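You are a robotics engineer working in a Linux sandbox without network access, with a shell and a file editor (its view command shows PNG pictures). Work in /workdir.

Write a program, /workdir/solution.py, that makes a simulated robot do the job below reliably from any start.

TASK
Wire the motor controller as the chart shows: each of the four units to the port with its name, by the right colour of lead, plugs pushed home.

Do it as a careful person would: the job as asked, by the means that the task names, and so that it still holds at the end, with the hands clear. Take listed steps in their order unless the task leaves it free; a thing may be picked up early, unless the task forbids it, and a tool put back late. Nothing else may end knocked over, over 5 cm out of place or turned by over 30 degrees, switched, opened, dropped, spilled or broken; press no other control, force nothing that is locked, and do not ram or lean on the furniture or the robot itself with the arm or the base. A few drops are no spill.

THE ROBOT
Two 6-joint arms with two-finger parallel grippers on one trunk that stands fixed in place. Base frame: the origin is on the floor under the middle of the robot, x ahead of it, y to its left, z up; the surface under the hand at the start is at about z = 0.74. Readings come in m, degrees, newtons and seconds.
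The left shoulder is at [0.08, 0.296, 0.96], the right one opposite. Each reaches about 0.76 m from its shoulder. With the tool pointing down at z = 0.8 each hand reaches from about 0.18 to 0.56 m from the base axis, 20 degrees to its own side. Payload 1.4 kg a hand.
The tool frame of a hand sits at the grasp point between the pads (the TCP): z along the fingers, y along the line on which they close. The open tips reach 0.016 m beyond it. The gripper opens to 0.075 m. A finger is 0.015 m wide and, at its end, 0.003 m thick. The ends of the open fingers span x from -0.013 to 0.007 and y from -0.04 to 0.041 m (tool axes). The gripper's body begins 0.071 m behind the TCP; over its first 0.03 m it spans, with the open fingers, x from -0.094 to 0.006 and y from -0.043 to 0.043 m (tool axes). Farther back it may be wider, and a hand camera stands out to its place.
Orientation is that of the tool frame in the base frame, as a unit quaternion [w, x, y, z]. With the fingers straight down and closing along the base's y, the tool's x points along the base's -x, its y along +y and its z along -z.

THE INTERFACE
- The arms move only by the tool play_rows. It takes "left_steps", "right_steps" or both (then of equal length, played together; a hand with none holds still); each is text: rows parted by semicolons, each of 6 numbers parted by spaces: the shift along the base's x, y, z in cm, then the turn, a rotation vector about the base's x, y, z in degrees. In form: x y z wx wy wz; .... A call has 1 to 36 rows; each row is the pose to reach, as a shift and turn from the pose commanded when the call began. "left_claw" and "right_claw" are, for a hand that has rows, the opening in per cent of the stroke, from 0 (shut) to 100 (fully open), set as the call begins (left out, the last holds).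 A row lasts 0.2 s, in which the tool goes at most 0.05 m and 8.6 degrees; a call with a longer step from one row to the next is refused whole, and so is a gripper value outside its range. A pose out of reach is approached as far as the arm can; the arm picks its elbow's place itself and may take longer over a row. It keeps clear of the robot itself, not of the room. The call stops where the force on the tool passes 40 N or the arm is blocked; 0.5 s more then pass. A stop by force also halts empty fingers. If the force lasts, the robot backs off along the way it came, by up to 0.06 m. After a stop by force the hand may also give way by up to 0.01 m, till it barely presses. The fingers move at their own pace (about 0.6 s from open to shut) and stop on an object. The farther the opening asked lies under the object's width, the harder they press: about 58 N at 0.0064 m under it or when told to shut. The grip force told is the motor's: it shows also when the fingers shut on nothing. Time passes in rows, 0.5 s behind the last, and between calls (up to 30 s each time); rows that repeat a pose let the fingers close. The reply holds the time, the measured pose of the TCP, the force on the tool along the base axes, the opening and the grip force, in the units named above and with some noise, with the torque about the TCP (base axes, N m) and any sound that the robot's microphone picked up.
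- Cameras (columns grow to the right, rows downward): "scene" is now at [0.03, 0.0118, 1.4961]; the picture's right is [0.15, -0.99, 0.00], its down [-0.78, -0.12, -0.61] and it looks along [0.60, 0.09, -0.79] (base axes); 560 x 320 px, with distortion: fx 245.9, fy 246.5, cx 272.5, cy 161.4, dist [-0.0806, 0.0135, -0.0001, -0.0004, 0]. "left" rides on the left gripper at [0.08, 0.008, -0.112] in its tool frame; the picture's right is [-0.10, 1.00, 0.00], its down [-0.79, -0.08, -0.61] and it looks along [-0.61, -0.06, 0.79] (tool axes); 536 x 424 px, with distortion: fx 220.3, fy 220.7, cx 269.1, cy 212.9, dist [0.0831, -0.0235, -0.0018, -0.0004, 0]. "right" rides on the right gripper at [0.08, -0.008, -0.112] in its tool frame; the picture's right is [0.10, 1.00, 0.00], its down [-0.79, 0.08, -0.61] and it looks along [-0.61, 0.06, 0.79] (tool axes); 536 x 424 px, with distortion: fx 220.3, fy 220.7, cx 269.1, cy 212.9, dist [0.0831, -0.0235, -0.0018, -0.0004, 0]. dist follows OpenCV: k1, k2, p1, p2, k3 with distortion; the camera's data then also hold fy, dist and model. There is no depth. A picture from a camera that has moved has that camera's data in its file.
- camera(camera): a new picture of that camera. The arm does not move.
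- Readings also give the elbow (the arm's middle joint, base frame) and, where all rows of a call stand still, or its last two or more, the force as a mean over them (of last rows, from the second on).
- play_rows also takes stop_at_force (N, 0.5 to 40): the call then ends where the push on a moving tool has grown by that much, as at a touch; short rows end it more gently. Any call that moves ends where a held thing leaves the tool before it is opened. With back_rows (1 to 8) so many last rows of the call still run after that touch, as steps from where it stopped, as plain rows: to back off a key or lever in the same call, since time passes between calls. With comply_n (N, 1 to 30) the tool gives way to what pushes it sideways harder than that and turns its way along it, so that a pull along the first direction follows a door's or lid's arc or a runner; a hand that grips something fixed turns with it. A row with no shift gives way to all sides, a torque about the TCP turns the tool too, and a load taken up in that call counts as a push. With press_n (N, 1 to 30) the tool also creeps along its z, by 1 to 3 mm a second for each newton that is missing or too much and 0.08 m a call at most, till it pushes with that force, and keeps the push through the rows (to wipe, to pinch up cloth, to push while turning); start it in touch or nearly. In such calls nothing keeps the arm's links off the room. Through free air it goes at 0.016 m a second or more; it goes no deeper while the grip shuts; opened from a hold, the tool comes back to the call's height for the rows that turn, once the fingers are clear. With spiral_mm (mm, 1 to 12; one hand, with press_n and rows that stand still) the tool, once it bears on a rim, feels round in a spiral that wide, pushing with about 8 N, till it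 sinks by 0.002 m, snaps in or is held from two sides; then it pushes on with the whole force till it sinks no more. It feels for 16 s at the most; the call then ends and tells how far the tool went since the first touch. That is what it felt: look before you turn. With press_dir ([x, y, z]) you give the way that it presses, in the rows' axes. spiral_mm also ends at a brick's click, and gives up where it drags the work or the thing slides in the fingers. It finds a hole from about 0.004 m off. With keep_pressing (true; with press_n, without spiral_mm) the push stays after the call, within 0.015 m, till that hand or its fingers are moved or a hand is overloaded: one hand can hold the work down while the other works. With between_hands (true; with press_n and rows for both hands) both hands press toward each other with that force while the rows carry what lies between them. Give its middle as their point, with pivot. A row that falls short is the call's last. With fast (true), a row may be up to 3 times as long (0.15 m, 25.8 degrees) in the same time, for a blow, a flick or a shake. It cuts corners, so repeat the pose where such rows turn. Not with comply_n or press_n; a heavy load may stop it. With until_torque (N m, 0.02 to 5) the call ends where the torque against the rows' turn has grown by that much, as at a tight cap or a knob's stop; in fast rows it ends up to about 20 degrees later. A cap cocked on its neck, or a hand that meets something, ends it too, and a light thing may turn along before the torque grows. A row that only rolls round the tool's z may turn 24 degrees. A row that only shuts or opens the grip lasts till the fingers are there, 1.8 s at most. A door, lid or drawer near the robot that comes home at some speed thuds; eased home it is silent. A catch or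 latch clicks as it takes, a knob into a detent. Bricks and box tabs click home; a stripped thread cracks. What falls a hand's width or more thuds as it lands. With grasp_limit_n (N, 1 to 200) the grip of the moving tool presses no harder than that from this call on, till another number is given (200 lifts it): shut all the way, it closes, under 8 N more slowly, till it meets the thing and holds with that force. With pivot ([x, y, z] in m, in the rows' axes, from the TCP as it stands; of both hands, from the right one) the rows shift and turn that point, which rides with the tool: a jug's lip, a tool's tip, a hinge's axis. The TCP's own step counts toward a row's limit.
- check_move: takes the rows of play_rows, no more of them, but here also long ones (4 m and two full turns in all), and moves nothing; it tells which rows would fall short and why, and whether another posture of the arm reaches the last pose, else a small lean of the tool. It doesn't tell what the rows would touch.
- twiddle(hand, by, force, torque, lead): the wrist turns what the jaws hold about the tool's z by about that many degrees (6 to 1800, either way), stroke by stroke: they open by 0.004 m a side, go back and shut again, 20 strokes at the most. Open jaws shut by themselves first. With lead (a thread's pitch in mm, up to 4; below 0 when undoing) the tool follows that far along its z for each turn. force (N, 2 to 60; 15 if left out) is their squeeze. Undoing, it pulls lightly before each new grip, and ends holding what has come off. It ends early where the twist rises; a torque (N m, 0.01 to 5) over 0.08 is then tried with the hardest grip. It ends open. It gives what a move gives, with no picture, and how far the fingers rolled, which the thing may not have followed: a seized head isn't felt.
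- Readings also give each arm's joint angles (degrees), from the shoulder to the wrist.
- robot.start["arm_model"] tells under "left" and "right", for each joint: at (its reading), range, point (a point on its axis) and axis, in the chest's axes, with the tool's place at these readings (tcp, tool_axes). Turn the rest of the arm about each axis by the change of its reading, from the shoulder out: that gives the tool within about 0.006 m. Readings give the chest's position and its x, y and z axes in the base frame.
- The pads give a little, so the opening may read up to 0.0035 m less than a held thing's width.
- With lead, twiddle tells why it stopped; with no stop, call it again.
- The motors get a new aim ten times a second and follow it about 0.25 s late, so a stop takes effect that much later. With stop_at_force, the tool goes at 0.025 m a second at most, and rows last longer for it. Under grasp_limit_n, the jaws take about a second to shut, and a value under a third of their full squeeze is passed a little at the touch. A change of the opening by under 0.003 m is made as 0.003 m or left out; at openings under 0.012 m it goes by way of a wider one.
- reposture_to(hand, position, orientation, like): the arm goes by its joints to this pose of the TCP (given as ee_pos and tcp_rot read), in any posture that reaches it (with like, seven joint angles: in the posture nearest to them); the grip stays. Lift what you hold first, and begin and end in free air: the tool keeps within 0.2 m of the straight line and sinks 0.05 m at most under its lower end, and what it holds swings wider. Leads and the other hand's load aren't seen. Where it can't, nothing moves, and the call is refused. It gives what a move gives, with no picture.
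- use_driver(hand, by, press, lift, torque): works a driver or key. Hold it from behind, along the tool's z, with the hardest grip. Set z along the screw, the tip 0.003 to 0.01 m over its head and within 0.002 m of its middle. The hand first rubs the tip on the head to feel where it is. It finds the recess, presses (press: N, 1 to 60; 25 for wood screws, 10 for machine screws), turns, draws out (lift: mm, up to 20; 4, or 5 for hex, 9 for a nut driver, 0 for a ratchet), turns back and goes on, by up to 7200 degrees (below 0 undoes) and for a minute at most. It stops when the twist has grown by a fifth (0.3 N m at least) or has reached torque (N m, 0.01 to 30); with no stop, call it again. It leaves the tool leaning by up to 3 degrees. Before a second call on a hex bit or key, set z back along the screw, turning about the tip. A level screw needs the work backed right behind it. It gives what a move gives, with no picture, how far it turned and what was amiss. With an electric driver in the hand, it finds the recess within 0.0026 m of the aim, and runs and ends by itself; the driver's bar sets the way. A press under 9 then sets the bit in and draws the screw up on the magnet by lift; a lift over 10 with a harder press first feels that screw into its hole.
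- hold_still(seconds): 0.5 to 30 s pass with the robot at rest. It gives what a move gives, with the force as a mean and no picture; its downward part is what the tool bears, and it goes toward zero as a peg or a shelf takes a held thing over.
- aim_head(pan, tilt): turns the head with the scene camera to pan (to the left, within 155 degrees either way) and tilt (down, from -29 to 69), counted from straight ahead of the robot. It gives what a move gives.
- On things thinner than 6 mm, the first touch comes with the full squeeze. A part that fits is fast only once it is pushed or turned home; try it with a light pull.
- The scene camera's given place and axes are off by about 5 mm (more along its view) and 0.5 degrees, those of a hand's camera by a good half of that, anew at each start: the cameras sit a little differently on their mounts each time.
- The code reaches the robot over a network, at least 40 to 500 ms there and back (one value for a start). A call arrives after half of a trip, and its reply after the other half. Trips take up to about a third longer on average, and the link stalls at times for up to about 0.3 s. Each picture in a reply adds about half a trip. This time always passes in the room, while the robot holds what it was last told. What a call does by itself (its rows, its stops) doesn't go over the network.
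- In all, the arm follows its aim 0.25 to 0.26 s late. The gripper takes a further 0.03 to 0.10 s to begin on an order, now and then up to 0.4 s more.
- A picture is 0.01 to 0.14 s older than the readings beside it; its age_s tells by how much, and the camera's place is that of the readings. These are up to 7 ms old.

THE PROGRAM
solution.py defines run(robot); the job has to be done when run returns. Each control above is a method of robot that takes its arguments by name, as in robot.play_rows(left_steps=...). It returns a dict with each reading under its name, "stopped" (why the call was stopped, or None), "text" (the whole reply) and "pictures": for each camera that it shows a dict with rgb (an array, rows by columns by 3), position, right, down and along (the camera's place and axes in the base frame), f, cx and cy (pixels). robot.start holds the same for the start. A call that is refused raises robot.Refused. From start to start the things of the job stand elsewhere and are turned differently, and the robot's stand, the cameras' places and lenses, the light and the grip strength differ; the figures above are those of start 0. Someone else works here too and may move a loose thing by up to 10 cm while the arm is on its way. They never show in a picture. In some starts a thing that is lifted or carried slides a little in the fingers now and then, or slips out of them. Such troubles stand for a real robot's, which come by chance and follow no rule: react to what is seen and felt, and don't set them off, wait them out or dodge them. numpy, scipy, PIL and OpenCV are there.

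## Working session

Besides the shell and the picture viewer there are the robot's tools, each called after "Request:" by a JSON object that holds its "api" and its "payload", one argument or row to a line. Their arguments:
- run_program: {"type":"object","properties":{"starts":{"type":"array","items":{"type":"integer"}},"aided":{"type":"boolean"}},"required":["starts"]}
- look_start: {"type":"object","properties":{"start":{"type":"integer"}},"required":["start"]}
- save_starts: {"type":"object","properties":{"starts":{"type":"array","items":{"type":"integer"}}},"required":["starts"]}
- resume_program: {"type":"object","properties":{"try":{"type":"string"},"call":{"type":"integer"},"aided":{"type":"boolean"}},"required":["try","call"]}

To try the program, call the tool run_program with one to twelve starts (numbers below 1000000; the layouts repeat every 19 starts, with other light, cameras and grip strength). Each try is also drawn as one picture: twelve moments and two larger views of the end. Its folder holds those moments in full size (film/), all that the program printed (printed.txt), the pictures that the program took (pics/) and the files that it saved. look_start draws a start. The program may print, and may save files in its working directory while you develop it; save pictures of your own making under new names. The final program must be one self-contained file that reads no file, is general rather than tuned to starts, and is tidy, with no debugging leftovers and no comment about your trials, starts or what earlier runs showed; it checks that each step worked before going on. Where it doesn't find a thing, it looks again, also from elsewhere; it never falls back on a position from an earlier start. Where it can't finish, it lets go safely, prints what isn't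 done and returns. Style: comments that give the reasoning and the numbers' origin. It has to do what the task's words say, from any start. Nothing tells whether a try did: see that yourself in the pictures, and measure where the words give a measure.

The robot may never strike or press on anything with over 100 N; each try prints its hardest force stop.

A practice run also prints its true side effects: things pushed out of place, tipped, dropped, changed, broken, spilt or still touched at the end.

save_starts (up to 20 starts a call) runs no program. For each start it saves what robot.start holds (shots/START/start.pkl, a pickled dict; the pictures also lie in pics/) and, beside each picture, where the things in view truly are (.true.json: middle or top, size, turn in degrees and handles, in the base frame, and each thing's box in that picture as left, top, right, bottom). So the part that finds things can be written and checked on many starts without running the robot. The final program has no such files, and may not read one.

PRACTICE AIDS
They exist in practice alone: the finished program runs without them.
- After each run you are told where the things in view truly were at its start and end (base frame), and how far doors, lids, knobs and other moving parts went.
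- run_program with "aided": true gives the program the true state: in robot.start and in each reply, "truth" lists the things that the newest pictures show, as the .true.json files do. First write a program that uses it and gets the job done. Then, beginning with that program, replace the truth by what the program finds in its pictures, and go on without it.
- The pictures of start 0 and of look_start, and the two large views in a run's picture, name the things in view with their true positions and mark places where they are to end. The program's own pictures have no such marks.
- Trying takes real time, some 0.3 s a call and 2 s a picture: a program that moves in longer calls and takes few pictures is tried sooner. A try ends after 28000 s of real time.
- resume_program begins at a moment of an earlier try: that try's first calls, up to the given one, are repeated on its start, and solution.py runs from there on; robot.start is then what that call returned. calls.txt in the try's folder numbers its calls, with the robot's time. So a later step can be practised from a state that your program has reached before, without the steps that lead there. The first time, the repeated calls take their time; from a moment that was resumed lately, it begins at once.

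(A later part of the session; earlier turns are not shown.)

Request:
{"api": "run_program", "payload": {
  "starts": [170,171,172,173,174,175,176,177,178,179],
  "aided": false
}}

```text
start 170: the program ran to its end; ended at 1051 s after 599 calls; force stops 0; side effects: none; picture: runs/074_start170/film.png
truly, at the start (base frame, m): yellow lead middle [0.431, -0.086, 0.743]; yellow plug middle [0.479, 0.174, 0.747], turned 138.0 degrees; yellow plug middle [0.383, -0.347, 0.747], turned -2.0 degrees; red lead middle [0.35, -0.064, 0.743]; red plug middle [0.382, 0.199, 0.747], turned 165.0 degrees; red plug middle [0.319, -0.327, 0.747], turned 1.0 degrees; blue lead middle [0.33, 0.022, 0.743]; blue plug middle [0.361, 0.285, 0.747], turned 2.0 degrees; blue plug middle [0.3, -0.241, 0.747], turned 165.0 degrees; green lead middle [0.426, 0.163, 0.743]; green plug middle [0.41, 0.427, 0.747], turned 11.0 degrees; green plug middle [0.442, -0.102, 0.747], turned -168.0 degrees
truly, at the end (base frame, m): yellow lead middle [0.513, 0.179, 0.806]; yellow plug middle [0.527, 0.36, 0.79], turned 0.0 degrees; yellow plug middle [0.533, 0.086, 0.815], turned -150.0 degrees; red lead middle [0.578, -0.035, 0.875]; red plug middle [0.533, 0.138, 0.815], turned 63.0 degrees; red plug middle [0.527, -0.23, 0.805], turned -171.0 degrees; blue lead middle [0.497, 0.119, 0.801]; blue plug middle [0.527, 0.257, 0.785], turned 5.0 degrees; blue plug middle [0.533, -0.018, 0.815], turned -150.0 degrees; green lead middle [0.549, 0.003, 0.839]; green plug middle [0.533, 0.034, 0.815], turned -27.0 degrees; green plug middle [0.527, -0.13, 0.795], turned -10.0 degrees
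All eight plugs are home.

start 171: the program ran to its end; ended at 711 s after 453 calls; force stops 0; side effects: none; picture: runs/074_start171/film.png
truly, at the start (base frame, m): yellow lead middle [0.403, 0.141, 0.743]; yellow plug middle [0.409, 0.406, 0.747], turned 171.0 degrees; yellow plug middle [0.397, -0.124, 0.747], turned 7.0 degrees; red lead middle [0.354, -0.012, 0.743]; red plug middle [0.299, 0.245, 0.747], turned 30.0 degrees; red plug middle [0.38, -0.275, 0.747], turned 176.0 degrees; blue lead middle [0.332, 0.069, 0.744]; blue plug middle [0.328, 0.33, 0.747], turned 14.0 degrees; blue plug middle [0.355, -0.186, 0.747], turned -161.0 degrees; green lead middle [0.451, -0.025, 0.743]; green plug middle [0.436, 0.238, 0.747], turned 13.0 degrees; green plug middle [0.483, -0.285, 0.747], turned 96.0 degrees
truly, at the end (base frame, m): yellow lead middle [0.606, 0.229, 0.841]; yellow plug middle [0.527, 0.36, 0.79], turned 10.0 degrees; yellow plug middle [0.533, 0.086, 0.815], turned -141.0 degrees; red lead middle [0.575, -0.059, 0.88]; red plug middle [0.533, 0.138, 0.815], turned -17.0 degrees; red plug middle [0.527, -0.23, 0.805], turned 131.0 degrees; blue lead middle [0.507, 0.127, 0.8]; blue plug middle [0.527, 0.257, 0.785], turned 4.0 degrees; blue plug middle [0.533, -0.018, 0.815], turned -149.0 degrees; green lead middle [0.531, -0.074, 0.809]; green plug middle [0.533, 0.034, 0.815], turned -27.0 degrees; green plug middle [0.527, -0.13, 0.795], turned -169.0 degrees
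All eight plugs are home.

start 172: the program ran to its end; ended at 714 s after 444 calls; force stops 0; side effects: none; picture: runs/074_start172/film.png
truly, at the start (base frame, m): yellow lead middle [0.384, 0.02, 0.743]; yellow plug middle [0.389, 0.285, 0.747], turned 170.0 degrees; yellow plug middle [0.381, -0.245, 0.747], turned 10.0 degrees; red lead middle [0.304, 0.082, 0.743]; red plug middle [0.33, 0.346, 0.747], turned 104.0 degrees; red plug middle [0.28, -0.181, 0.747], turned 4.0 degrees; blue lead middle [0.353, 0.168, 0.743]; blue plug middle [0.347, 0.431, 0.747], turned 12.0 degrees; blue plug middle [0.302, -0.088, 0.747], turned 147.0 degrees; green lead middle [0.419, 0.088, 0.743]; green plug middle [0.421, 0.353, 0.747], turned 8.0 degrees; green plug middle [0.417, -0.176, 0.747], turned 7.0 degrees; wiring chart middle [0.753, 0.137, 0.873], turned -90.0 degrees
truly, at the end (base frame, m): yellow lead middle [0.601, 0.23, 0.882]; yellow plug middle [0.527, 0.36, 0.79], turned -26.0 degrees; yellow plug middle [0.533, 0.086, 0.815], turned -149.0 degrees; red lead middle [0.569, -0.06, 0.892]; red plug middle [0.533, 0.138, 0.815], turned -20.0 degrees; red plug middle [0.527, -0.23, 0.805], turned 157.0 degrees; blue lead middle [0.503, 0.099, 0.814]; blue plug middle [0.527, 0.257, 0.785], turned 3.0 degrees; blue plug middle [0.533, -0.018, 0.815], turned 133.0 degrees; green lead middle [0.55, 0.011, 0.84]; green plug middle [0.533, 0.034, 0.815], turned -28.0 degrees; green plug middle [0.527, -0.13, 0.795], turned 21.0 degrees
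All eight plugs are home.

start 173: the program ran to its end; ended at 726 s after 436 calls; force stops 0; side effects: none; picture: runs/074_start173/film.png
truly, at the start (base frame, m): yellow lead middle [0.408, -0.102, 0.743]; yellow plug middle [0.396, 0.162, 0.747], turned 174.0 degrees; yellow plug middle [0.42, -0.367, 0.747], turned 11.0 degrees; red lead middle [0.314, -0.152, 0.743]; red plug middle [0.296, 0.112, 0.747], turned 176.0 degrees; red plug middle [0.333, -0.416, 0.747], turned 12.0 degrees; blue lead middle [0.354, -0.022, 0.743]; blue plug middle [0.347, 0.242, 0.747], turned 10.0 degrees; blue plug middle [0.363, -0.287, 0.747], turned 174.0 degrees; green lead middle [0.428, 0.007, 0.743]; green plug middle [0.415, 0.272, 0.747], turned 11.0 degrees; green plug middle [0.441, -0.257, 0.747], turned 11.0 degrees
truly, at the end (base frame, m): yellow lead middle [0.59, 0.104, 0.822]; yellow plug middle [0.527, 0.26, 0.79], turned -94.0 degrees; yellow plug middle [0.533, -0.014, 0.815], turned -148.0 degrees; red lead middle [0.512, -0.14, 0.863]; red plug middle [0.533, 0.038, 0.815], turned 87.0 degrees; red plug middle [0.527, -0.33, 0.805], turned 180.0 degrees; blue lead middle [0.568, 0.039, 0.831]; blue plug middle [0.527, 0.157, 0.785], turned 14.0 degrees; blue plug middle [0.533, -0.118, 0.815], turned -159.0 degrees; green lead middle [0.549, -0.088, 0.84]; green plug middle [0.533, -0.066, 0.815], turned -34.0 degrees; green plug middle [0.527, -0.23, 0.796], turned 30.0 degrees
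All eight plugs are home.

start 174: the program ran to its end; ended at 944 s after 477 calls; force stops 0; side effects: none; picture: runs/074_start174/film.png
truly, at the start (base frame, m): yellow lead middle [0.389, -0.062, 0.744]; yellow plug middle [0.465, 0.188, 0.75], turned -14.0 degrees; yellow plug middle [0.364, -0.324, 0.747], turned 169.0 degrees; red lead middle [0.308, 0.052, 0.743]; red plug middle [0.316, 0.317, 0.747], turned 170.0 degrees; red plug middle [0.302, -0.213, 0.747], turned 7.0 degrees; blue lead middle [0.397, -0.048, 0.744]; blue plug middle [0.358, 0.211, 0.747], turned 173.0 degrees; blue plug middle [0.427, -0.309, 0.747], turned 13.0 degrees; green lead middle [0.419, 0.097, 0.743]; green plug middle [0.406, 0.362, 0.747], turned 11.0 degrees; green plug middle [0.431, -0.167, 0.747], turned 11.0 degrees
truly, at the end (base frame, m): yellow lead middle [0.494, 0.147, 0.799]; yellow plug middle [0.527, 0.31, 0.791], turned 102.0 degrees; yellow plug middle [0.533, 0.036, 0.815], turned -61.0 degrees; red lead middle [0.577, -0.108, 0.878]; red plug middle [0.533, 0.088, 0.815], turned -24.0 degrees; red plug middle [0.527, -0.28, 0.805], turned 153.0 degrees; blue lead middle [0.565, 0.081, 0.834]; blue plug middle [0.527, 0.207, 0.785], turned -1.0 degrees; blue plug middle [0.533, -0.068, 0.815], turned -153.0 degrees; green lead middle [0.5, -0.036, 0.811]; green plug middle [0.533, -0.016, 0.815], turned -32.0 degrees; green plug middle [0.527, -0.18, 0.795], turned 52.0 degrees
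All eight plugs are home.

start 175: the program ran to its end; ended at 1146 s after 604 calls; force stops 0; side effects: none; picture: runs/074_start175/film.png
truly, at the start (base frame, m): yellow lead middle [0.412, -0.041, 0.747]; yellow plug middle [0.457, 0.198, 0.748], turned 15.0 degrees; yellow plug middle [0.362, -0.281, 0.747], turned -162.0 degrees; red lead middle [0.384, -0.047, 0.743]; red plug middle [0.341, 0.21, 0.747], turned 6.0 degrees; red plug middle [0.43, -0.305, 0.747], turned 14.0 degrees; blue lead middle [0.459, 0.188, 0.743]; blue plug middle [0.456, 0.453, 0.747], turned 9.0 degrees; blue plug middle [0.463, -0.076, 0.747], turned 173.0 degrees; green lead middle [0.417, 0.075, 0.743]; green plug middle [0.397, 0.339, 0.747], turned 15.0 degrees; green plug middle [0.435, -0.189, 0.747], turned 12.0 degrees
truly, at the end (base frame, m): yellow lead middle [0.499, 0.182, 0.801]; yellow plug middle [0.527, 0.36, 0.79], turned 12.0 degrees; yellow plug middle [0.533, 0.086, 0.815], turned 119.0 degrees; red lead middle [0.576, -0.059, 0.877]; red plug middle [0.533, 0.138, 0.815], turned -19.0 degrees; red plug middle [0.527, -0.23, 0.805], turned 108.0 degrees; blue lead middle [0.507, 0.096, 0.812]; blue plug middle [0.527, 0.257, 0.785], turned -7.0 degrees; blue plug middle [0.533, -0.018, 0.815], turned 113.0 degrees; green lead middle [0.512, 0.005, 0.819]; green plug middle [0.533, 0.034, 0.815], turned -29.0 degrees; green plug middle [0.527, -0.13, 0.795], turned 19.0 degrees
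Setback: stopped in row 3 (right hand): the arm was blocked; the commanded pose is now the measured one.
All eight plugs are home.

start 176: the program ran to its end; ended at 852 s after 515 calls; force stops 0; side effects: none; picture: runs/074_start176/film.png
truly, at the start (base frame, m): yellow lead middle [0.387, -0.095, 0.743]; yellow plug middle [0.421, 0.168, 0.747], turned 164.0 degrees; yellow plug middle [0.353, -0.358, 0.747], turned 1.0 degrees; red lead middle [0.305, -0.09, 0.743]; red plug middle [0.338, 0.173, 0.747], turned 1.0 degrees; red plug middle [0.272, -0.353, 0.747], turned 165.0 degrees; blue lead middle [0.378, 0.05, 0.743]; blue plug middle [0.403, 0.313, 0.747], turned 5.0 degrees; blue plug middle [0.308, -0.202, 0.747], turned 145.0 degrees; green lead middle [0.45, 0.106, 0.743]; green plug middle [0.463, 0.371, 0.747], turned 5.0 degrees; green plug middle [0.437, -0.158, 0.747], turned 5.0 degrees
truly, at the end (base frame, m): yellow lead middle [0.518, 0.115, 0.826]; yellow plug middle [0.527, 0.309, 0.79], turned 88.0 degrees; yellow plug middle [0.533, 0.035, 0.815], turned -156.0 degrees; red lead middle [0.583, -0.086, 0.866]; red plug middle [0.533, 0.087, 0.815], turned 42.0 degrees; red plug middle [0.527, -0.28, 0.806], turned -179.0 degrees; blue lead middle [0.465, 0.059, 0.794]; blue plug middle [0.528, 0.207, 0.786], turned -12.0 degrees; blue plug middle [0.533, -0.068, 0.815], turned -158.0 degrees; green lead middle [0.496, -0.049, 0.807]; green plug middle [0.533, -0.016, 0.815], turned -35.0 degrees; green plug middle [0.527, -0.18, 0.795], turned -167.0 degrees
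All eight plugs are home.

start 177: the program ran to its end; ended at 1031 s after 542 calls; force stops 0; side effects: none; picture: runs/074_start177/film.png
truly, at the start (base frame, m): yellow lead middle [0.42, -0.125, 0.743]; yellow plug middle [0.472, 0.134, 0.747], turned 143.0 degrees; yellow plug middle [0.368, -0.385, 0.747], turned -3.0 degrees; red lead middle [0.346, -0.048, 0.743]; red plug middle [0.329, 0.216, 0.747], turned 176.0 degrees; red plug middle [0.368, -0.312, 0.747], turned 12.0 degrees; blue lead middle [0.356, 0.118, 0.744]; blue plug middle [0.343, 0.381, 0.747], turned 9.0 degrees; blue plug middle [0.322, -0.139, 0.747], turned -22.0 degrees; green lead middle [0.428, 0.089, 0.743]; green plug middle [0.436, 0.354, 0.747], turned 6.0 degrees; green plug middle [0.423, -0.175, 0.747], turned 179.0 degrees
truly, at the end (base frame, m): yellow lead middle [0.5, 0.135, 0.839]; yellow plug middle [0.528, 0.31, 0.79], turned -170.0 degrees; yellow plug middle [0.533, 0.036, 0.815], turned -153.0 degrees; red lead middle [0.575, -0.105, 0.889]; red plug middle [0.533, 0.088, 0.815], turned -24.0 degrees; red plug middle [0.527, -0.28, 0.805], turned 174.0 degrees; blue lead middle [0.498, 0.06, 0.801]; blue plug middle [0.527, 0.207, 0.785], turned -11.0 degrees; blue plug middle [0.533, -0.068, 0.815], turned -165.0 degrees; green lead middle [0.549, -0.041, 0.84]; green plug middle [0.533, -0.016, 0.815], turned -33.0 degrees; green plug middle [0.527, -0.18, 0.795], turned 17.0 degrees
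All eight plugs are home.

start 178: the program ran to its end; ended at 1124 s after 617 calls; force stops 0; side effects: none; picture: runs/074_start178/film.png
truly, at the start (base frame, m): yellow lead middle [0.396, -0.068, 0.744]; yellow plug middle [0.447, 0.19, 0.747], turned -15.0 degrees; yellow plug middle [0.376, -0.331, 0.747], turned 170.0 degrees; red lead middle [0.287, 0.035, 0.743]; red plug middle [0.29, 0.299, 0.747], turned 36.0 degrees; red plug middle [0.286, -0.23, 0.747], turned 168.0 degrees; blue lead middle [0.388, 0.097, 0.744]; blue plug middle [0.398, 0.354, 0.747], turned -177.0 degrees; blue plug middle [0.269, -0.121, 0.747], turned -51.0 degrees; green lead middle [0.426, -0.009, 0.743]; green plug middle [0.423, 0.255, 0.747], turned 9.0 degrees; green plug middle [0.429, -0.274, 0.747], turned 9.0 degrees; wiring chart middle [0.741, -0.039, 0.873], turned -96.0 degrees
truly, at the end (base frame, m): yellow lead middle [0.507, 0.128, 0.811]; yellow plug middle [0.527, 0.309, 0.79], turned 98.0 degrees; yellow plug middle [0.533, 0.036, 0.815], turned -150.0 degrees; red lead middle [0.545, -0.109, 0.861]; red plug middle [0.533, 0.088, 0.815], turned -23.0 degrees; red plug middle [0.527, -0.28, 0.805], turned 175.0 degrees; blue lead middle [0.504, 0.076, 0.803]; blue plug middle [0.527, 0.207, 0.785], turned -9.0 degrees; blue plug middle [0.533, -0.068, 0.815], turned 144.0 degrees; green lead middle [0.501, -0.037, 0.808]; green plug middle [0.533, -0.016, 0.815], turned -82.0 degrees; green plug middle [0.527, -0.18, 0.795], turned -162.0 degrees
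Setback: the plug does not snap into the WHEEL port.
All eight plugs are home.

start 179: the program ran to its end; ended at 685 s after 430 calls; force stops 0; side effects: none; picture: runs/074_start179/film.png
truly, at the start (base frame, m): yellow lead middle [0.399, -0.007, 0.743]; yellow plug middle [0.399, 0.258, 0.747], turned 172.0 degrees; yellow plug middle [0.4, -0.272, 0.747], turned 8.0 degrees; red lead middle [0.307, -0.066, 0.743]; red plug middle [0.283, 0.197, 0.747], turned 177.0 degrees; red plug middle [0.333, -0.33, 0.747], turned 14.0 degrees; blue lead middle [0.341, 0.112, 0.743]; blue plug middle [0.319, 0.376, 0.747], turned 13.0 degrees; blue plug middle [0.363, -0.152, 0.747], turned 177.0 degrees; green lead middle [0.428, 0.089, 0.743]; green plug middle [0.424, 0.353, 0.747], turned 9.0 degrees; green plug middle [0.432, -0.176, 0.747], turned 9.0 degrees
truly, at the end (base frame, m): yellow lead middle [0.504, 0.172, 0.806]; yellow plug middle [0.527, 0.31, 0.79], turned -23.0 degrees; yellow plug middle [0.533, 0.036, 0.815], turned -150.0 degrees; red lead middle [0.572, -0.11, 0.885]; red plug middle [0.533, 0.088, 0.815], turned -21.0 degrees; red plug middle [0.527, -0.28, 0.805], turned 124.0 degrees; blue lead middle [0.521, 0.043, 0.835]; blue plug middle [0.527, 0.207, 0.785], turned -11.0 degrees; blue plug middle [0.533, -0.069, 0.815], turned 124.0 degrees; green lead middle [0.538, -0.041, 0.839]; green plug middle [0.533, -0.016, 0.815], turned -32.0 degrees; green plug middle [0.527, -0.181, 0.795], turned 112.0 degrees
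All eight plugs are home.
```

Request:
{"api": "run_program", "payload": {
  "starts": [180,181,182,183,184,185,186,187,188,189],
  "aided": false
}}

```text
start 180: the program ran to its end; ended at 813 s after 490 calls; force stops 0; side effects: none; picture: runs/075_start180/film.png
truly, at the start (base frame, m): yellow lead middle [0.413, -0.116, 0.743]; yellow plug middle [0.396, 0.148, 0.747], turned 176.0 degrees; yellow plug middle [0.431, -0.381, 0.747], turned 12.0 degrees; red lead middle [0.348, -0.086, 0.743]; red plug middle [0.324, 0.178, 0.747], turned 179.0 degrees; red plug middle [0.363, -0.35, 0.747], turned 11.0 degrees; blue lead middle [0.358, 0.056, 0.743]; blue plug middle [0.334, 0.32, 0.747], turned 13.0 degrees; blue plug middle [0.382, -0.208, 0.747], turned 177.0 degrees; green lead middle [0.459, 0.142, 0.743]; green plug middle [0.45, 0.406, 0.747], turned 10.0 degrees; green plug middle [0.469, -0.123, 0.747], turned 10.0 degrees
truly, at the end (base frame, m): yellow lead middle [0.531, 0.122, 0.832]; yellow plug middle [0.527, 0.31, 0.79], turned 32.0 degrees; yellow plug middle [0.533, 0.036, 0.815], turned -154.0 degrees; red lead middle [0.574, -0.11, 0.877]; red plug middle [0.533, 0.088, 0.815], turned -23.0 degrees; red plug middle [0.527, -0.28, 0.805], turned 102.0 degrees; blue lead middle [0.518, 0.045, 0.834]; blue plug middle [0.527, 0.207, 0.785], turned -11.0 degrees; blue plug middle [0.533, -0.068, 0.815], turned 122.0 degrees; green lead middle [0.529, -0.031, 0.836]; green plug middle [0.533, -0.016, 0.815], turned -32.0 degrees; green plug middle [0.527, -0.18, 0.795], turned -165.0 degrees
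All eight plugs are home.

start 181: the program ran to its end; ended at 846 s after 454 calls; force stops 0; side effects: none; picture: runs/075_start181/film.png
truly, at the start (base frame, m): yellow lead middle [0.428, -0.15, 0.743]; yellow plug middle [0.496, 0.095, 0.747], turned -50.0 degrees; yellow plug middle [0.425, -0.413, 0.747], turned 173.0 degrees; red lead middle [0.343, -0.172, 0.743]; red plug middle [0.321, 0.092, 0.747], turned 20.0 degrees; red plug middle [0.369, -0.436, 0.747], turned 176.0 degrees; blue lead middle [0.401, 0.078, 0.743]; blue plug middle [0.437, 0.34, 0.747], turned 36.0 degrees; blue plug middle [0.379, -0.185, 0.747], turned 41.0 degrees; green lead middle [0.424, -0.03, 0.746]; green plug middle [0.373, 0.215, 0.747], turned 23.0 degrees; green plug middle [0.321, -0.24, 0.748], turned 119.0 degrees
truly, at the end (base frame, m): yellow lead middle [0.506, 0.083, 0.809]; yellow plug middle [0.527, 0.26, 0.79], turned -100.0 degrees; yellow plug middle [0.533, -0.014, 0.815], turned -148.0 degrees; red lead middle [0.513, -0.142, 0.874]; red plug middle [0.533, 0.037, 0.815], turned 106.0 degrees; red plug middle [0.527, -0.33, 0.805], turned 175.0 degrees; blue lead middle [0.533, 0.022, 0.836]; blue plug middle [0.527, 0.157, 0.785], turned -17.0 degrees; blue plug middle [0.533, -0.118, 0.815], turned 172.0 degrees; green lead middle [0.482, -0.104, 0.799]; green plug middle [0.533, -0.066, 0.816], turned 53.0 degrees; green plug middle [0.527, -0.23, 0.795], turned -72.0 degrees
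All eight plugs are home.

start 182: the program ran to its end; ended at 768 s after 464 calls; force stops 0; side effects: none; picture: runs/075_start182/film.png
truly, at the start (base frame, m): yellow lead middle [0.392, -0.048, 0.744]; yellow plug middle [0.382, 0.21, 0.747], turned -10.0 degrees; yellow plug middle [0.424, -0.309, 0.747], turned 176.0 degrees; red lead middle [0.327, -0.052, 0.743]; red plug middle [0.276, 0.208, 0.747], turned -179.0 degrees; red plug middle [0.378, -0.311, 0.747], turned 19.0 degrees; blue lead middle [0.4, 0.109, 0.744]; blue plug middle [0.454, 0.352, 0.747], turned 17.0 degrees; blue plug middle [0.361, -0.131, 0.747], turned -163.0 degrees; green lead middle [0.377, 0.03, 0.744]; green plug middle [0.409, 0.29, 0.747], turned 168.0 degrees; green plug middle [0.384, -0.232, 0.747], turned 10.0 degrees
truly, at the end (base frame, m): yellow lead middle [0.505, 0.172, 0.806]; yellow plug middle [0.527, 0.31, 0.79], turned -29.0 degrees; yellow plug middle [0.533, 0.036, 0.815], turned -153.0 degrees; red lead middle [0.576, -0.109, 0.877]; red plug middle [0.533, 0.088, 0.815], turned -23.0 degrees; red plug middle [0.527, -0.28, 0.805], turned 123.0 degrees; blue lead middle [0.542, 0.054, 0.842]; blue plug middle [0.527, 0.207, 0.785], turned -12.0 degrees; blue plug middle [0.533, -0.068, 0.815], turned 142.0 degrees; green lead middle [0.492, -0.044, 0.802]; green plug middle [0.533, -0.016, 0.815], turned -28.0 degrees; green plug middle [0.527, -0.18, 0.795], turned -63.0 degrees
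All eight plugs are home.

start 183: the program ran to its end; ended at 740 s after 423 calls; force stops 0; side effects: none; picture: runs/075_start183/film.png
truly, at the start (base frame, m): yellow lead middle [0.405, 0.047, 0.743]; yellow plug middle [0.4, 0.312, 0.747], turned 173.0 degrees; yellow plug middle [0.409, -0.217, 0.747], turned 9.0 degrees; red lead middle [0.299, -0.016, 0.743]; red plug middle [0.313, 0.249, 0.747], turned 169.0 degrees; red plug middle [0.286, -0.28, 0.747], turned 5.0 degrees; blue lead middle [0.351, 0.032, 0.743]; blue plug middle [0.356, 0.297, 0.747], turned 7.0 degrees; blue plug middle [0.347, -0.233, 0.747], turned 171.0 degrees; green lead middle [0.441, 0.04, 0.743]; green plug middle [0.441, 0.305, 0.747], turned 8.0 degrees; green plug middle [0.441, -0.225, 0.747], turned 8.0 degrees; wiring chart middle [0.739, 0.067, 0.873], turned -97.0 degrees
truly, at the end (base frame, m): yellow lead middle [0.605, 0.178, 0.871]; yellow plug middle [0.527, 0.31, 0.79], turned -30.0 degrees; yellow plug middle [0.533, 0.036, 0.815], turned -153.0 degrees; red lead middle [0.564, -0.112, 0.893]; red plug middle [0.533, 0.088, 0.815], turned -24.0 degrees; red plug middle [0.527, -0.28, 0.805], turned 152.0 degrees; blue lead middle [0.506, 0.076, 0.8]; blue plug middle [0.527, 0.207, 0.785], turned 19.0 degrees; blue plug middle [0.533, -0.068, 0.815], turned -155.0 degrees; green lead middle [0.548, -0.045, 0.841]; green plug middle [0.533, -0.016, 0.815], turned -35.0 degrees; green plug middle [0.527, -0.18, 0.795], turned 24.0 degrees
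All eight plugs are home.

start 184: the program ran to its end; ended at 1190 s after 731 calls; force stops 0; side effects: none; picture: runs/075_start184/film.png
truly, at the start (base frame, m): yellow lead middle [0.409, 0.153, 0.743]; yellow plug middle [0.402, 0.415, 0.747], turned 5.0 degrees; yellow plug middle [0.395, -0.107, 0.747], turned 176.0 degrees; red lead middle [0.318, 0.041, 0.743]; red plug middle [0.334, 0.305, 0.747], turned 168.0 degrees; red plug middle [0.303, -0.223, 0.747], turned 5.0 degrees; blue lead middle [0.417, -0.028, 0.744]; blue plug middle [0.369, 0.231, 0.747], turned -180.0 degrees; blue plug middle [0.46, -0.288, 0.747], turned 17.0 degrees; green lead middle [0.447, 0.12, 0.744]; green plug middle [0.433, 0.384, 0.747], turned 9.0 degrees; green plug middle [0.48, -0.142, 0.753], turned -90.0 degrees
truly, at the end (base frame, m): yellow lead middle [0.482, 0.206, 0.796]; yellow plug middle [0.527, 0.36, 0.79], turned 108.0 degrees; yellow plug middle [0.533, 0.086, 0.815], turned -71.0 degrees; red lead middle [0.577, -0.059, 0.873]; red plug middle [0.533, 0.138, 0.815], turned -18.0 degrees; red plug middle [0.527, -0.23, 0.805], turned 160.0 degrees; blue lead middle [0.508, 0.095, 0.818]; blue plug middle [0.527, 0.257, 0.785], turned -149.0 degrees; blue plug middle [0.533, -0.019, 0.815], turned -141.0 degrees; green lead middle [0.51, 0.022, 0.827]; green plug middle [0.533, 0.034, 0.815], turned -25.0 degrees; green plug middle [0.527, -0.13, 0.795], turned 113.0 degrees
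Setback: the plug does not snap into the LAMP port.
Setback: the plug does not snap into the KEYS unit.
All eight plugs are home.

start 185: the program ran to its end; ended at 720 s after 434 calls; force stops 0; side effects: none; picture: runs/075_start185/film.png
truly, at the start (base frame, m): yellow lead middle [0.402, -0.027, 0.743]; yellow plug middle [0.397, 0.238, 0.747], turned 173.0 degrees; yellow plug middle [0.407, -0.292, 0.747], turned 9.0 degrees; red lead middle [0.288, 0.023, 0.743]; red plug middle [0.285, 0.287, 0.747], turned 172.0 degrees; red plug middle [0.293, -0.242, 0.747], turned 9.0 degrees; blue lead middle [0.333, 0.14, 0.743]; blue plug middle [0.313, 0.404, 0.747], turned 13.0 degrees; blue plug middle [0.355, -0.124, 0.747], turned 176.0 degrees; green lead middle [0.426, 0.071, 0.743]; green plug middle [0.435, 0.336, 0.747], turned 6.0 degrees; green plug middle [0.417, -0.194, 0.747], turned 6.0 degrees
truly, at the end (base frame, m): yellow lead middle [0.535, 0.183, 0.831]; yellow plug middle [0.527, 0.36, 0.79], turned -111.0 degrees; yellow plug middle [0.533, 0.086, 0.815], turned -147.0 degrees; red lead middle [0.568, -0.06, 0.892]; red plug middle [0.533, 0.138, 0.815], turned -19.0 degrees; red plug middle [0.527, -0.23, 0.805], turned 160.0 degrees; blue lead middle [0.52, 0.094, 0.834]; blue plug middle [0.527, 0.257, 0.785], turned -5.0 degrees; blue plug middle [0.533, -0.018, 0.815], turned 129.0 degrees; green lead middle [0.61, -0.031, 0.86]; green plug middle [0.533, 0.034, 0.815], turned -20.0 degrees; green plug middle [0.527, -0.13, 0.795], turned -76.0 degrees
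All eight plugs are home.

start 186: the program ran to its end; ended at 764 s after 431 calls; force stops 0; side effects: none; picture: runs/075_start186/film.png
truly, at the start (base frame, m): yellow lead middle [0.388, -0.107, 0.743]; yellow plug middle [0.41, 0.157, 0.747], turned 7.0 degrees; yellow plug middle [0.368, -0.371, 0.747], turned 4.0 degrees; red lead middle [0.299, -0.082, 0.743]; red plug middle [0.29, 0.183, 0.747], turned 174.0 degrees; red plug middle [0.309, -0.346, 0.747], turned 10.0 degrees; blue lead middle [0.357, 0.012, 0.743]; blue plug middle [0.349, 0.276, 0.747], turned 10.0 degrees; blue plug middle [0.365, -0.253, 0.747], turned 174.0 degrees; green lead middle [0.41, 0.011, 0.743]; green plug middle [0.391, 0.275, 0.747], turned 12.0 degrees; green plug middle [0.428, -0.253, 0.747], turned 12.0 degrees
truly, at the end (base frame, m): yellow lead middle [0.538, 0.074, 0.828]; yellow plug middle [0.527, 0.26, 0.79], turned 78.0 degrees; yellow plug middle [0.533, -0.014, 0.815], turned -150.0 degrees; red lead middle [0.578, -0.157, 0.88]; red plug middle [0.533, 0.038, 0.815], turned -30.0 degrees; red plug middle [0.526, -0.33, 0.805], turned 167.0 degrees; blue lead middle [0.528, 0.041, 0.836]; blue plug middle [0.527, 0.157, 0.785], turned 14.0 degrees; blue plug middle [0.533, -0.118, 0.815], turned -162.0 degrees; green lead middle [0.544, -0.097, 0.835]; green plug middle [0.533, -0.066, 0.815], turned -37.0 degrees; green plug middle [0.527, -0.23, 0.795], turned -76.0 degrees
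All eight plugs are home.

start 187: the program ran to its end; ended at 1368 s after 842 calls; force stops 1, the hardest at 41 N; side effects: none; picture: runs/075_start187/film.png
truly, at the start (base frame, m): yellow lead middle [0.403, -0.094, 0.744]; yellow plug middle [0.493, 0.147, 0.747], turned 137.0 degrees; yellow plug middle [0.37, -0.355, 0.747], turned 3.0 degrees; red lead middle [0.328, 0.109, 0.744]; red plug middle [0.321, 0.374, 0.747], turned 8.0 degrees; red plug middle [0.372, -0.15, 0.747], turned -168.0 degrees; blue lead middle [0.335, -0.041, 0.743]; blue plug middle [0.376, 0.221, 0.747], turned 0.0 degrees; blue plug middle [0.295, -0.303, 0.747], turned 161.0 degrees; green lead middle [0.413, 0.064, 0.743]; green plug middle [0.409, 0.329, 0.747], turned 9.0 degrees; green plug middle [0.416, -0.2, 0.747], turned 9.0 degrees
truly, at the end (base frame, m): yellow lead middle [0.509, 0.12, 0.823]; yellow plug middle [0.527, 0.31, 0.79], turned 2.0 degrees; yellow plug middle [0.533, 0.035, 0.815], turned -151.0 degrees; red lead middle [0.515, -0.068, 0.838]; red plug middle [0.533, 0.088, 0.815], turned 66.0 degrees; red plug middle [0.527, -0.28, 0.805], turned 5.0 degrees; blue lead middle [0.493, 0.068, 0.8]; blue plug middle [0.527, 0.207, 0.785], turned -11.0 degrees; blue plug middle [0.533, -0.068, 0.815], turned -152.0 degrees; green lead middle [0.474, -0.057, 0.795]; green plug middle [0.533, -0.016, 0.815], turned -32.0 degrees; green plug middle [0.526, -0.18, 0.796], turned -14.0 degrees
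Setback: stopped in row 7 (right hand): the held thing left the tool; the commanded pose is now the measured one.
Setback: the green plug is not where the fingers took it.
Setback: the yellow plug is no longer there.
Setback: the yellow plug is no longer there.
Setback: the yellow plug is no longer there.
Setback: the fingers closed to 0 mm, not on the yellow cable.
Setback: the fingers closed to 0 mm, not on the yellow cable.
All eight plugs are home.

start 188: the program ran to its end; ended at 956 s after 537 calls; force stops 0; side effects: none; picture: runs/075_start188/film.png
truly, at the start (base frame, m): yellow lead middle [0.388, -0.033, 0.744]; yellow plug middle [0.389, 0.23, 0.747], turned -175.0 degrees; yellow plug middle [0.379, -0.297, 0.747], turned 6.0 degrees; red lead middle [0.321, 0.012, 0.743]; red plug middle [0.311, 0.276, 0.747], turned 174.0 degrees; red plug middle [0.332, -0.253, 0.747], turned 10.0 degrees; blue lead middle [0.395, -0.036, 0.743]; blue plug middle [0.35, 0.223, 0.747], turned 8.0 degrees; blue plug middle [0.445, -0.295, 0.747], turned -178.0 degrees; green lead middle [0.421, 0.079, 0.744]; green plug middle [0.439, 0.343, 0.747], turned 5.0 degrees; green plug middle [0.363, -0.176, 0.747], turned 151.0 degrees
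truly, at the end (base frame, m): yellow lead middle [0.604, 0.184, 0.874]; yellow plug middle [0.527, 0.31, 0.79], turned 7.0 degrees; yellow plug middle [0.533, 0.036, 0.815], turned -152.0 degrees; red lead middle [0.57, -0.112, 0.874]; red plug middle [0.533, 0.088, 0.815], turned -24.0 degrees; red plug middle [0.527, -0.28, 0.805], turned 102.0 degrees; blue lead middle [0.506, 0.071, 0.808]; blue plug middle [0.527, 0.207, 0.785], turned -9.0 degrees; blue plug middle [0.533, -0.068, 0.815], turned -148.0 degrees; green lead middle [0.47, -0.095, 0.812]; green plug middle [0.533, -0.016, 0.815], turned -124.0 degrees; green plug middle [0.527, -0.18, 0.795], turned -75.0 degrees
Setback: the plug does not snap into the WHEEL port.
All eight plugs are home.

start 189: the program ran to its end; ended at 880 s after 551 calls; force stops 0; side effects: none; picture: runs/075_start189/film.png
truly, at the start (base frame, m): yellow lead middle [0.431, -0.086, 0.743]; yellow plug middle [0.479, 0.174, 0.747], turned 138.0 degrees; yellow plug middle [0.383, -0.347, 0.747], turned -2.0 degrees; red lead middle [0.35, -0.063, 0.743]; red plug middle [0.382, 0.199, 0.747], turned 165.0 degrees; red plug middle [0.319, -0.326, 0.747], turned 1.0 degrees; blue lead middle [0.33, 0.022, 0.743]; blue plug middle [0.361, 0.285, 0.747], turned 2.0 degrees; blue plug middle [0.3, -0.241, 0.747], turned 165.0 degrees; green lead middle [0.426, 0.163, 0.743]; green plug middle [0.41, 0.427, 0.747], turned 11.0 degrees; green plug middle [0.442, -0.101, 0.747], turned -168.0 degrees
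truly, at the end (base frame, m): yellow lead middle [0.513, 0.178, 0.807]; yellow plug middle [0.527, 0.36, 0.79], turned 2.0 degrees; yellow plug middle [0.533, 0.086, 0.815], turned -149.0 degrees; red lead middle [0.576, -0.033, 0.872]; red plug middle [0.533, 0.138, 0.815], turned 61.0 degrees; red plug middle [0.527, -0.23, 0.805], turned -174.0 degrees; blue lead middle [0.497, 0.119, 0.801]; blue plug middle [0.527, 0.257, 0.785], turned -5.0 degrees; blue plug middle [0.533, -0.018, 0.815], turned -149.0 degrees; green lead middle [0.543, 0.014, 0.839]; green plug middle [0.533, 0.034, 0.815], turned -29.0 degrees; green plug middle [0.527, -0.13, 0.795], turned 122.0 degrees
All eight plugs are home.
```

```bash
cd /workdir && cmp solution.py runs/075_start187/solution.py && cmp solution.py tmp/final_v4.py && echo same && python dev/lint.py && grep -n -i -E "open\(|pickle|trial|\bstarts? [0-9]|debug|todo" solution.py; grep -n "print(" solution.py; cd runs/075_start187; ls pics | grep png | tr '\n' ' ' | sed 's/.png//g; s/_left/l/g; s/_right/r/g; s/_scene/S/g' | cut -c130-800
```

```text
same
undefined []
unused ['_', '__init__', 'run']
attrs unused []
long []
dbg []
1582:                print(f"Setback: {trouble}.")
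1589:        print("No plug is home in: " + ", ".join(left) if left else "All eight plugs are home.")
 073S 076l 078l 080l 085l 088l 097l 098r 112r 121r 127S 129r 131r 134r 139r 141r 154S 156l 158l 160l 163l 165l 167l 169l 171l 173l 176l 179r 181r 184r 186r 188r 190r 192r 194r 197r 199r 204r 218S 220l 224l 226l 238S 240r 244r 246r 259S 261r 263r 265r 267r 271r 273r 275r 278r 284r 285l 304S 307r 309r 311r 315r 317r 325r 326l 337l 344l 349S 351r 353r 355r 358r 360r 368r 369l 381l 390l 395S 397r 402S 404r 409S 411r 416S 418l 420l 422l 424l 426l 428l 430l 432l 434l 436l 439r 441r 444r 446r 448r 450r 452r 454r 456r 458r 463r 479S 481l 483l 485l 487l 489l 491l 493l 495l 497l 499l 502r 504r 506r 508r 511r 513r 515r 517r 519r 521r 524r 536S 538l 540l 542l 544l 546l 548l 
```

View /workdir/runs/075_start187/film.png

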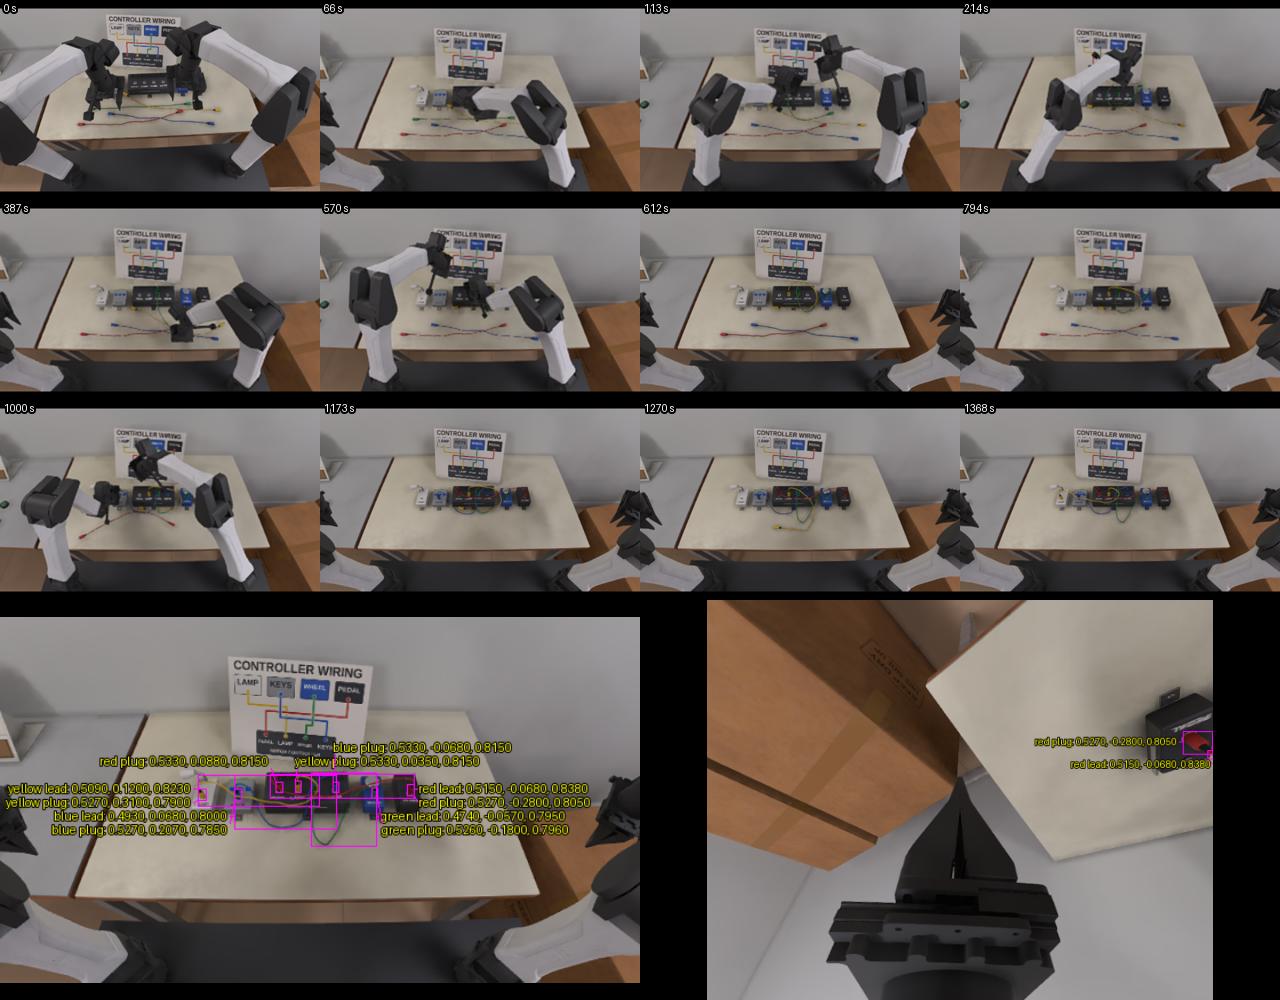

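```bash
cd /workdir && cmp solution.py tmp/final_v4.py && echo identical && python -m py_compile solution.py && echo compiles && wc -l solution.py && grep -nE "open\(|pickle|truth|imwrite|\.save\(" solution.py
```

```text
identical
compiles
1593 solution.py
```

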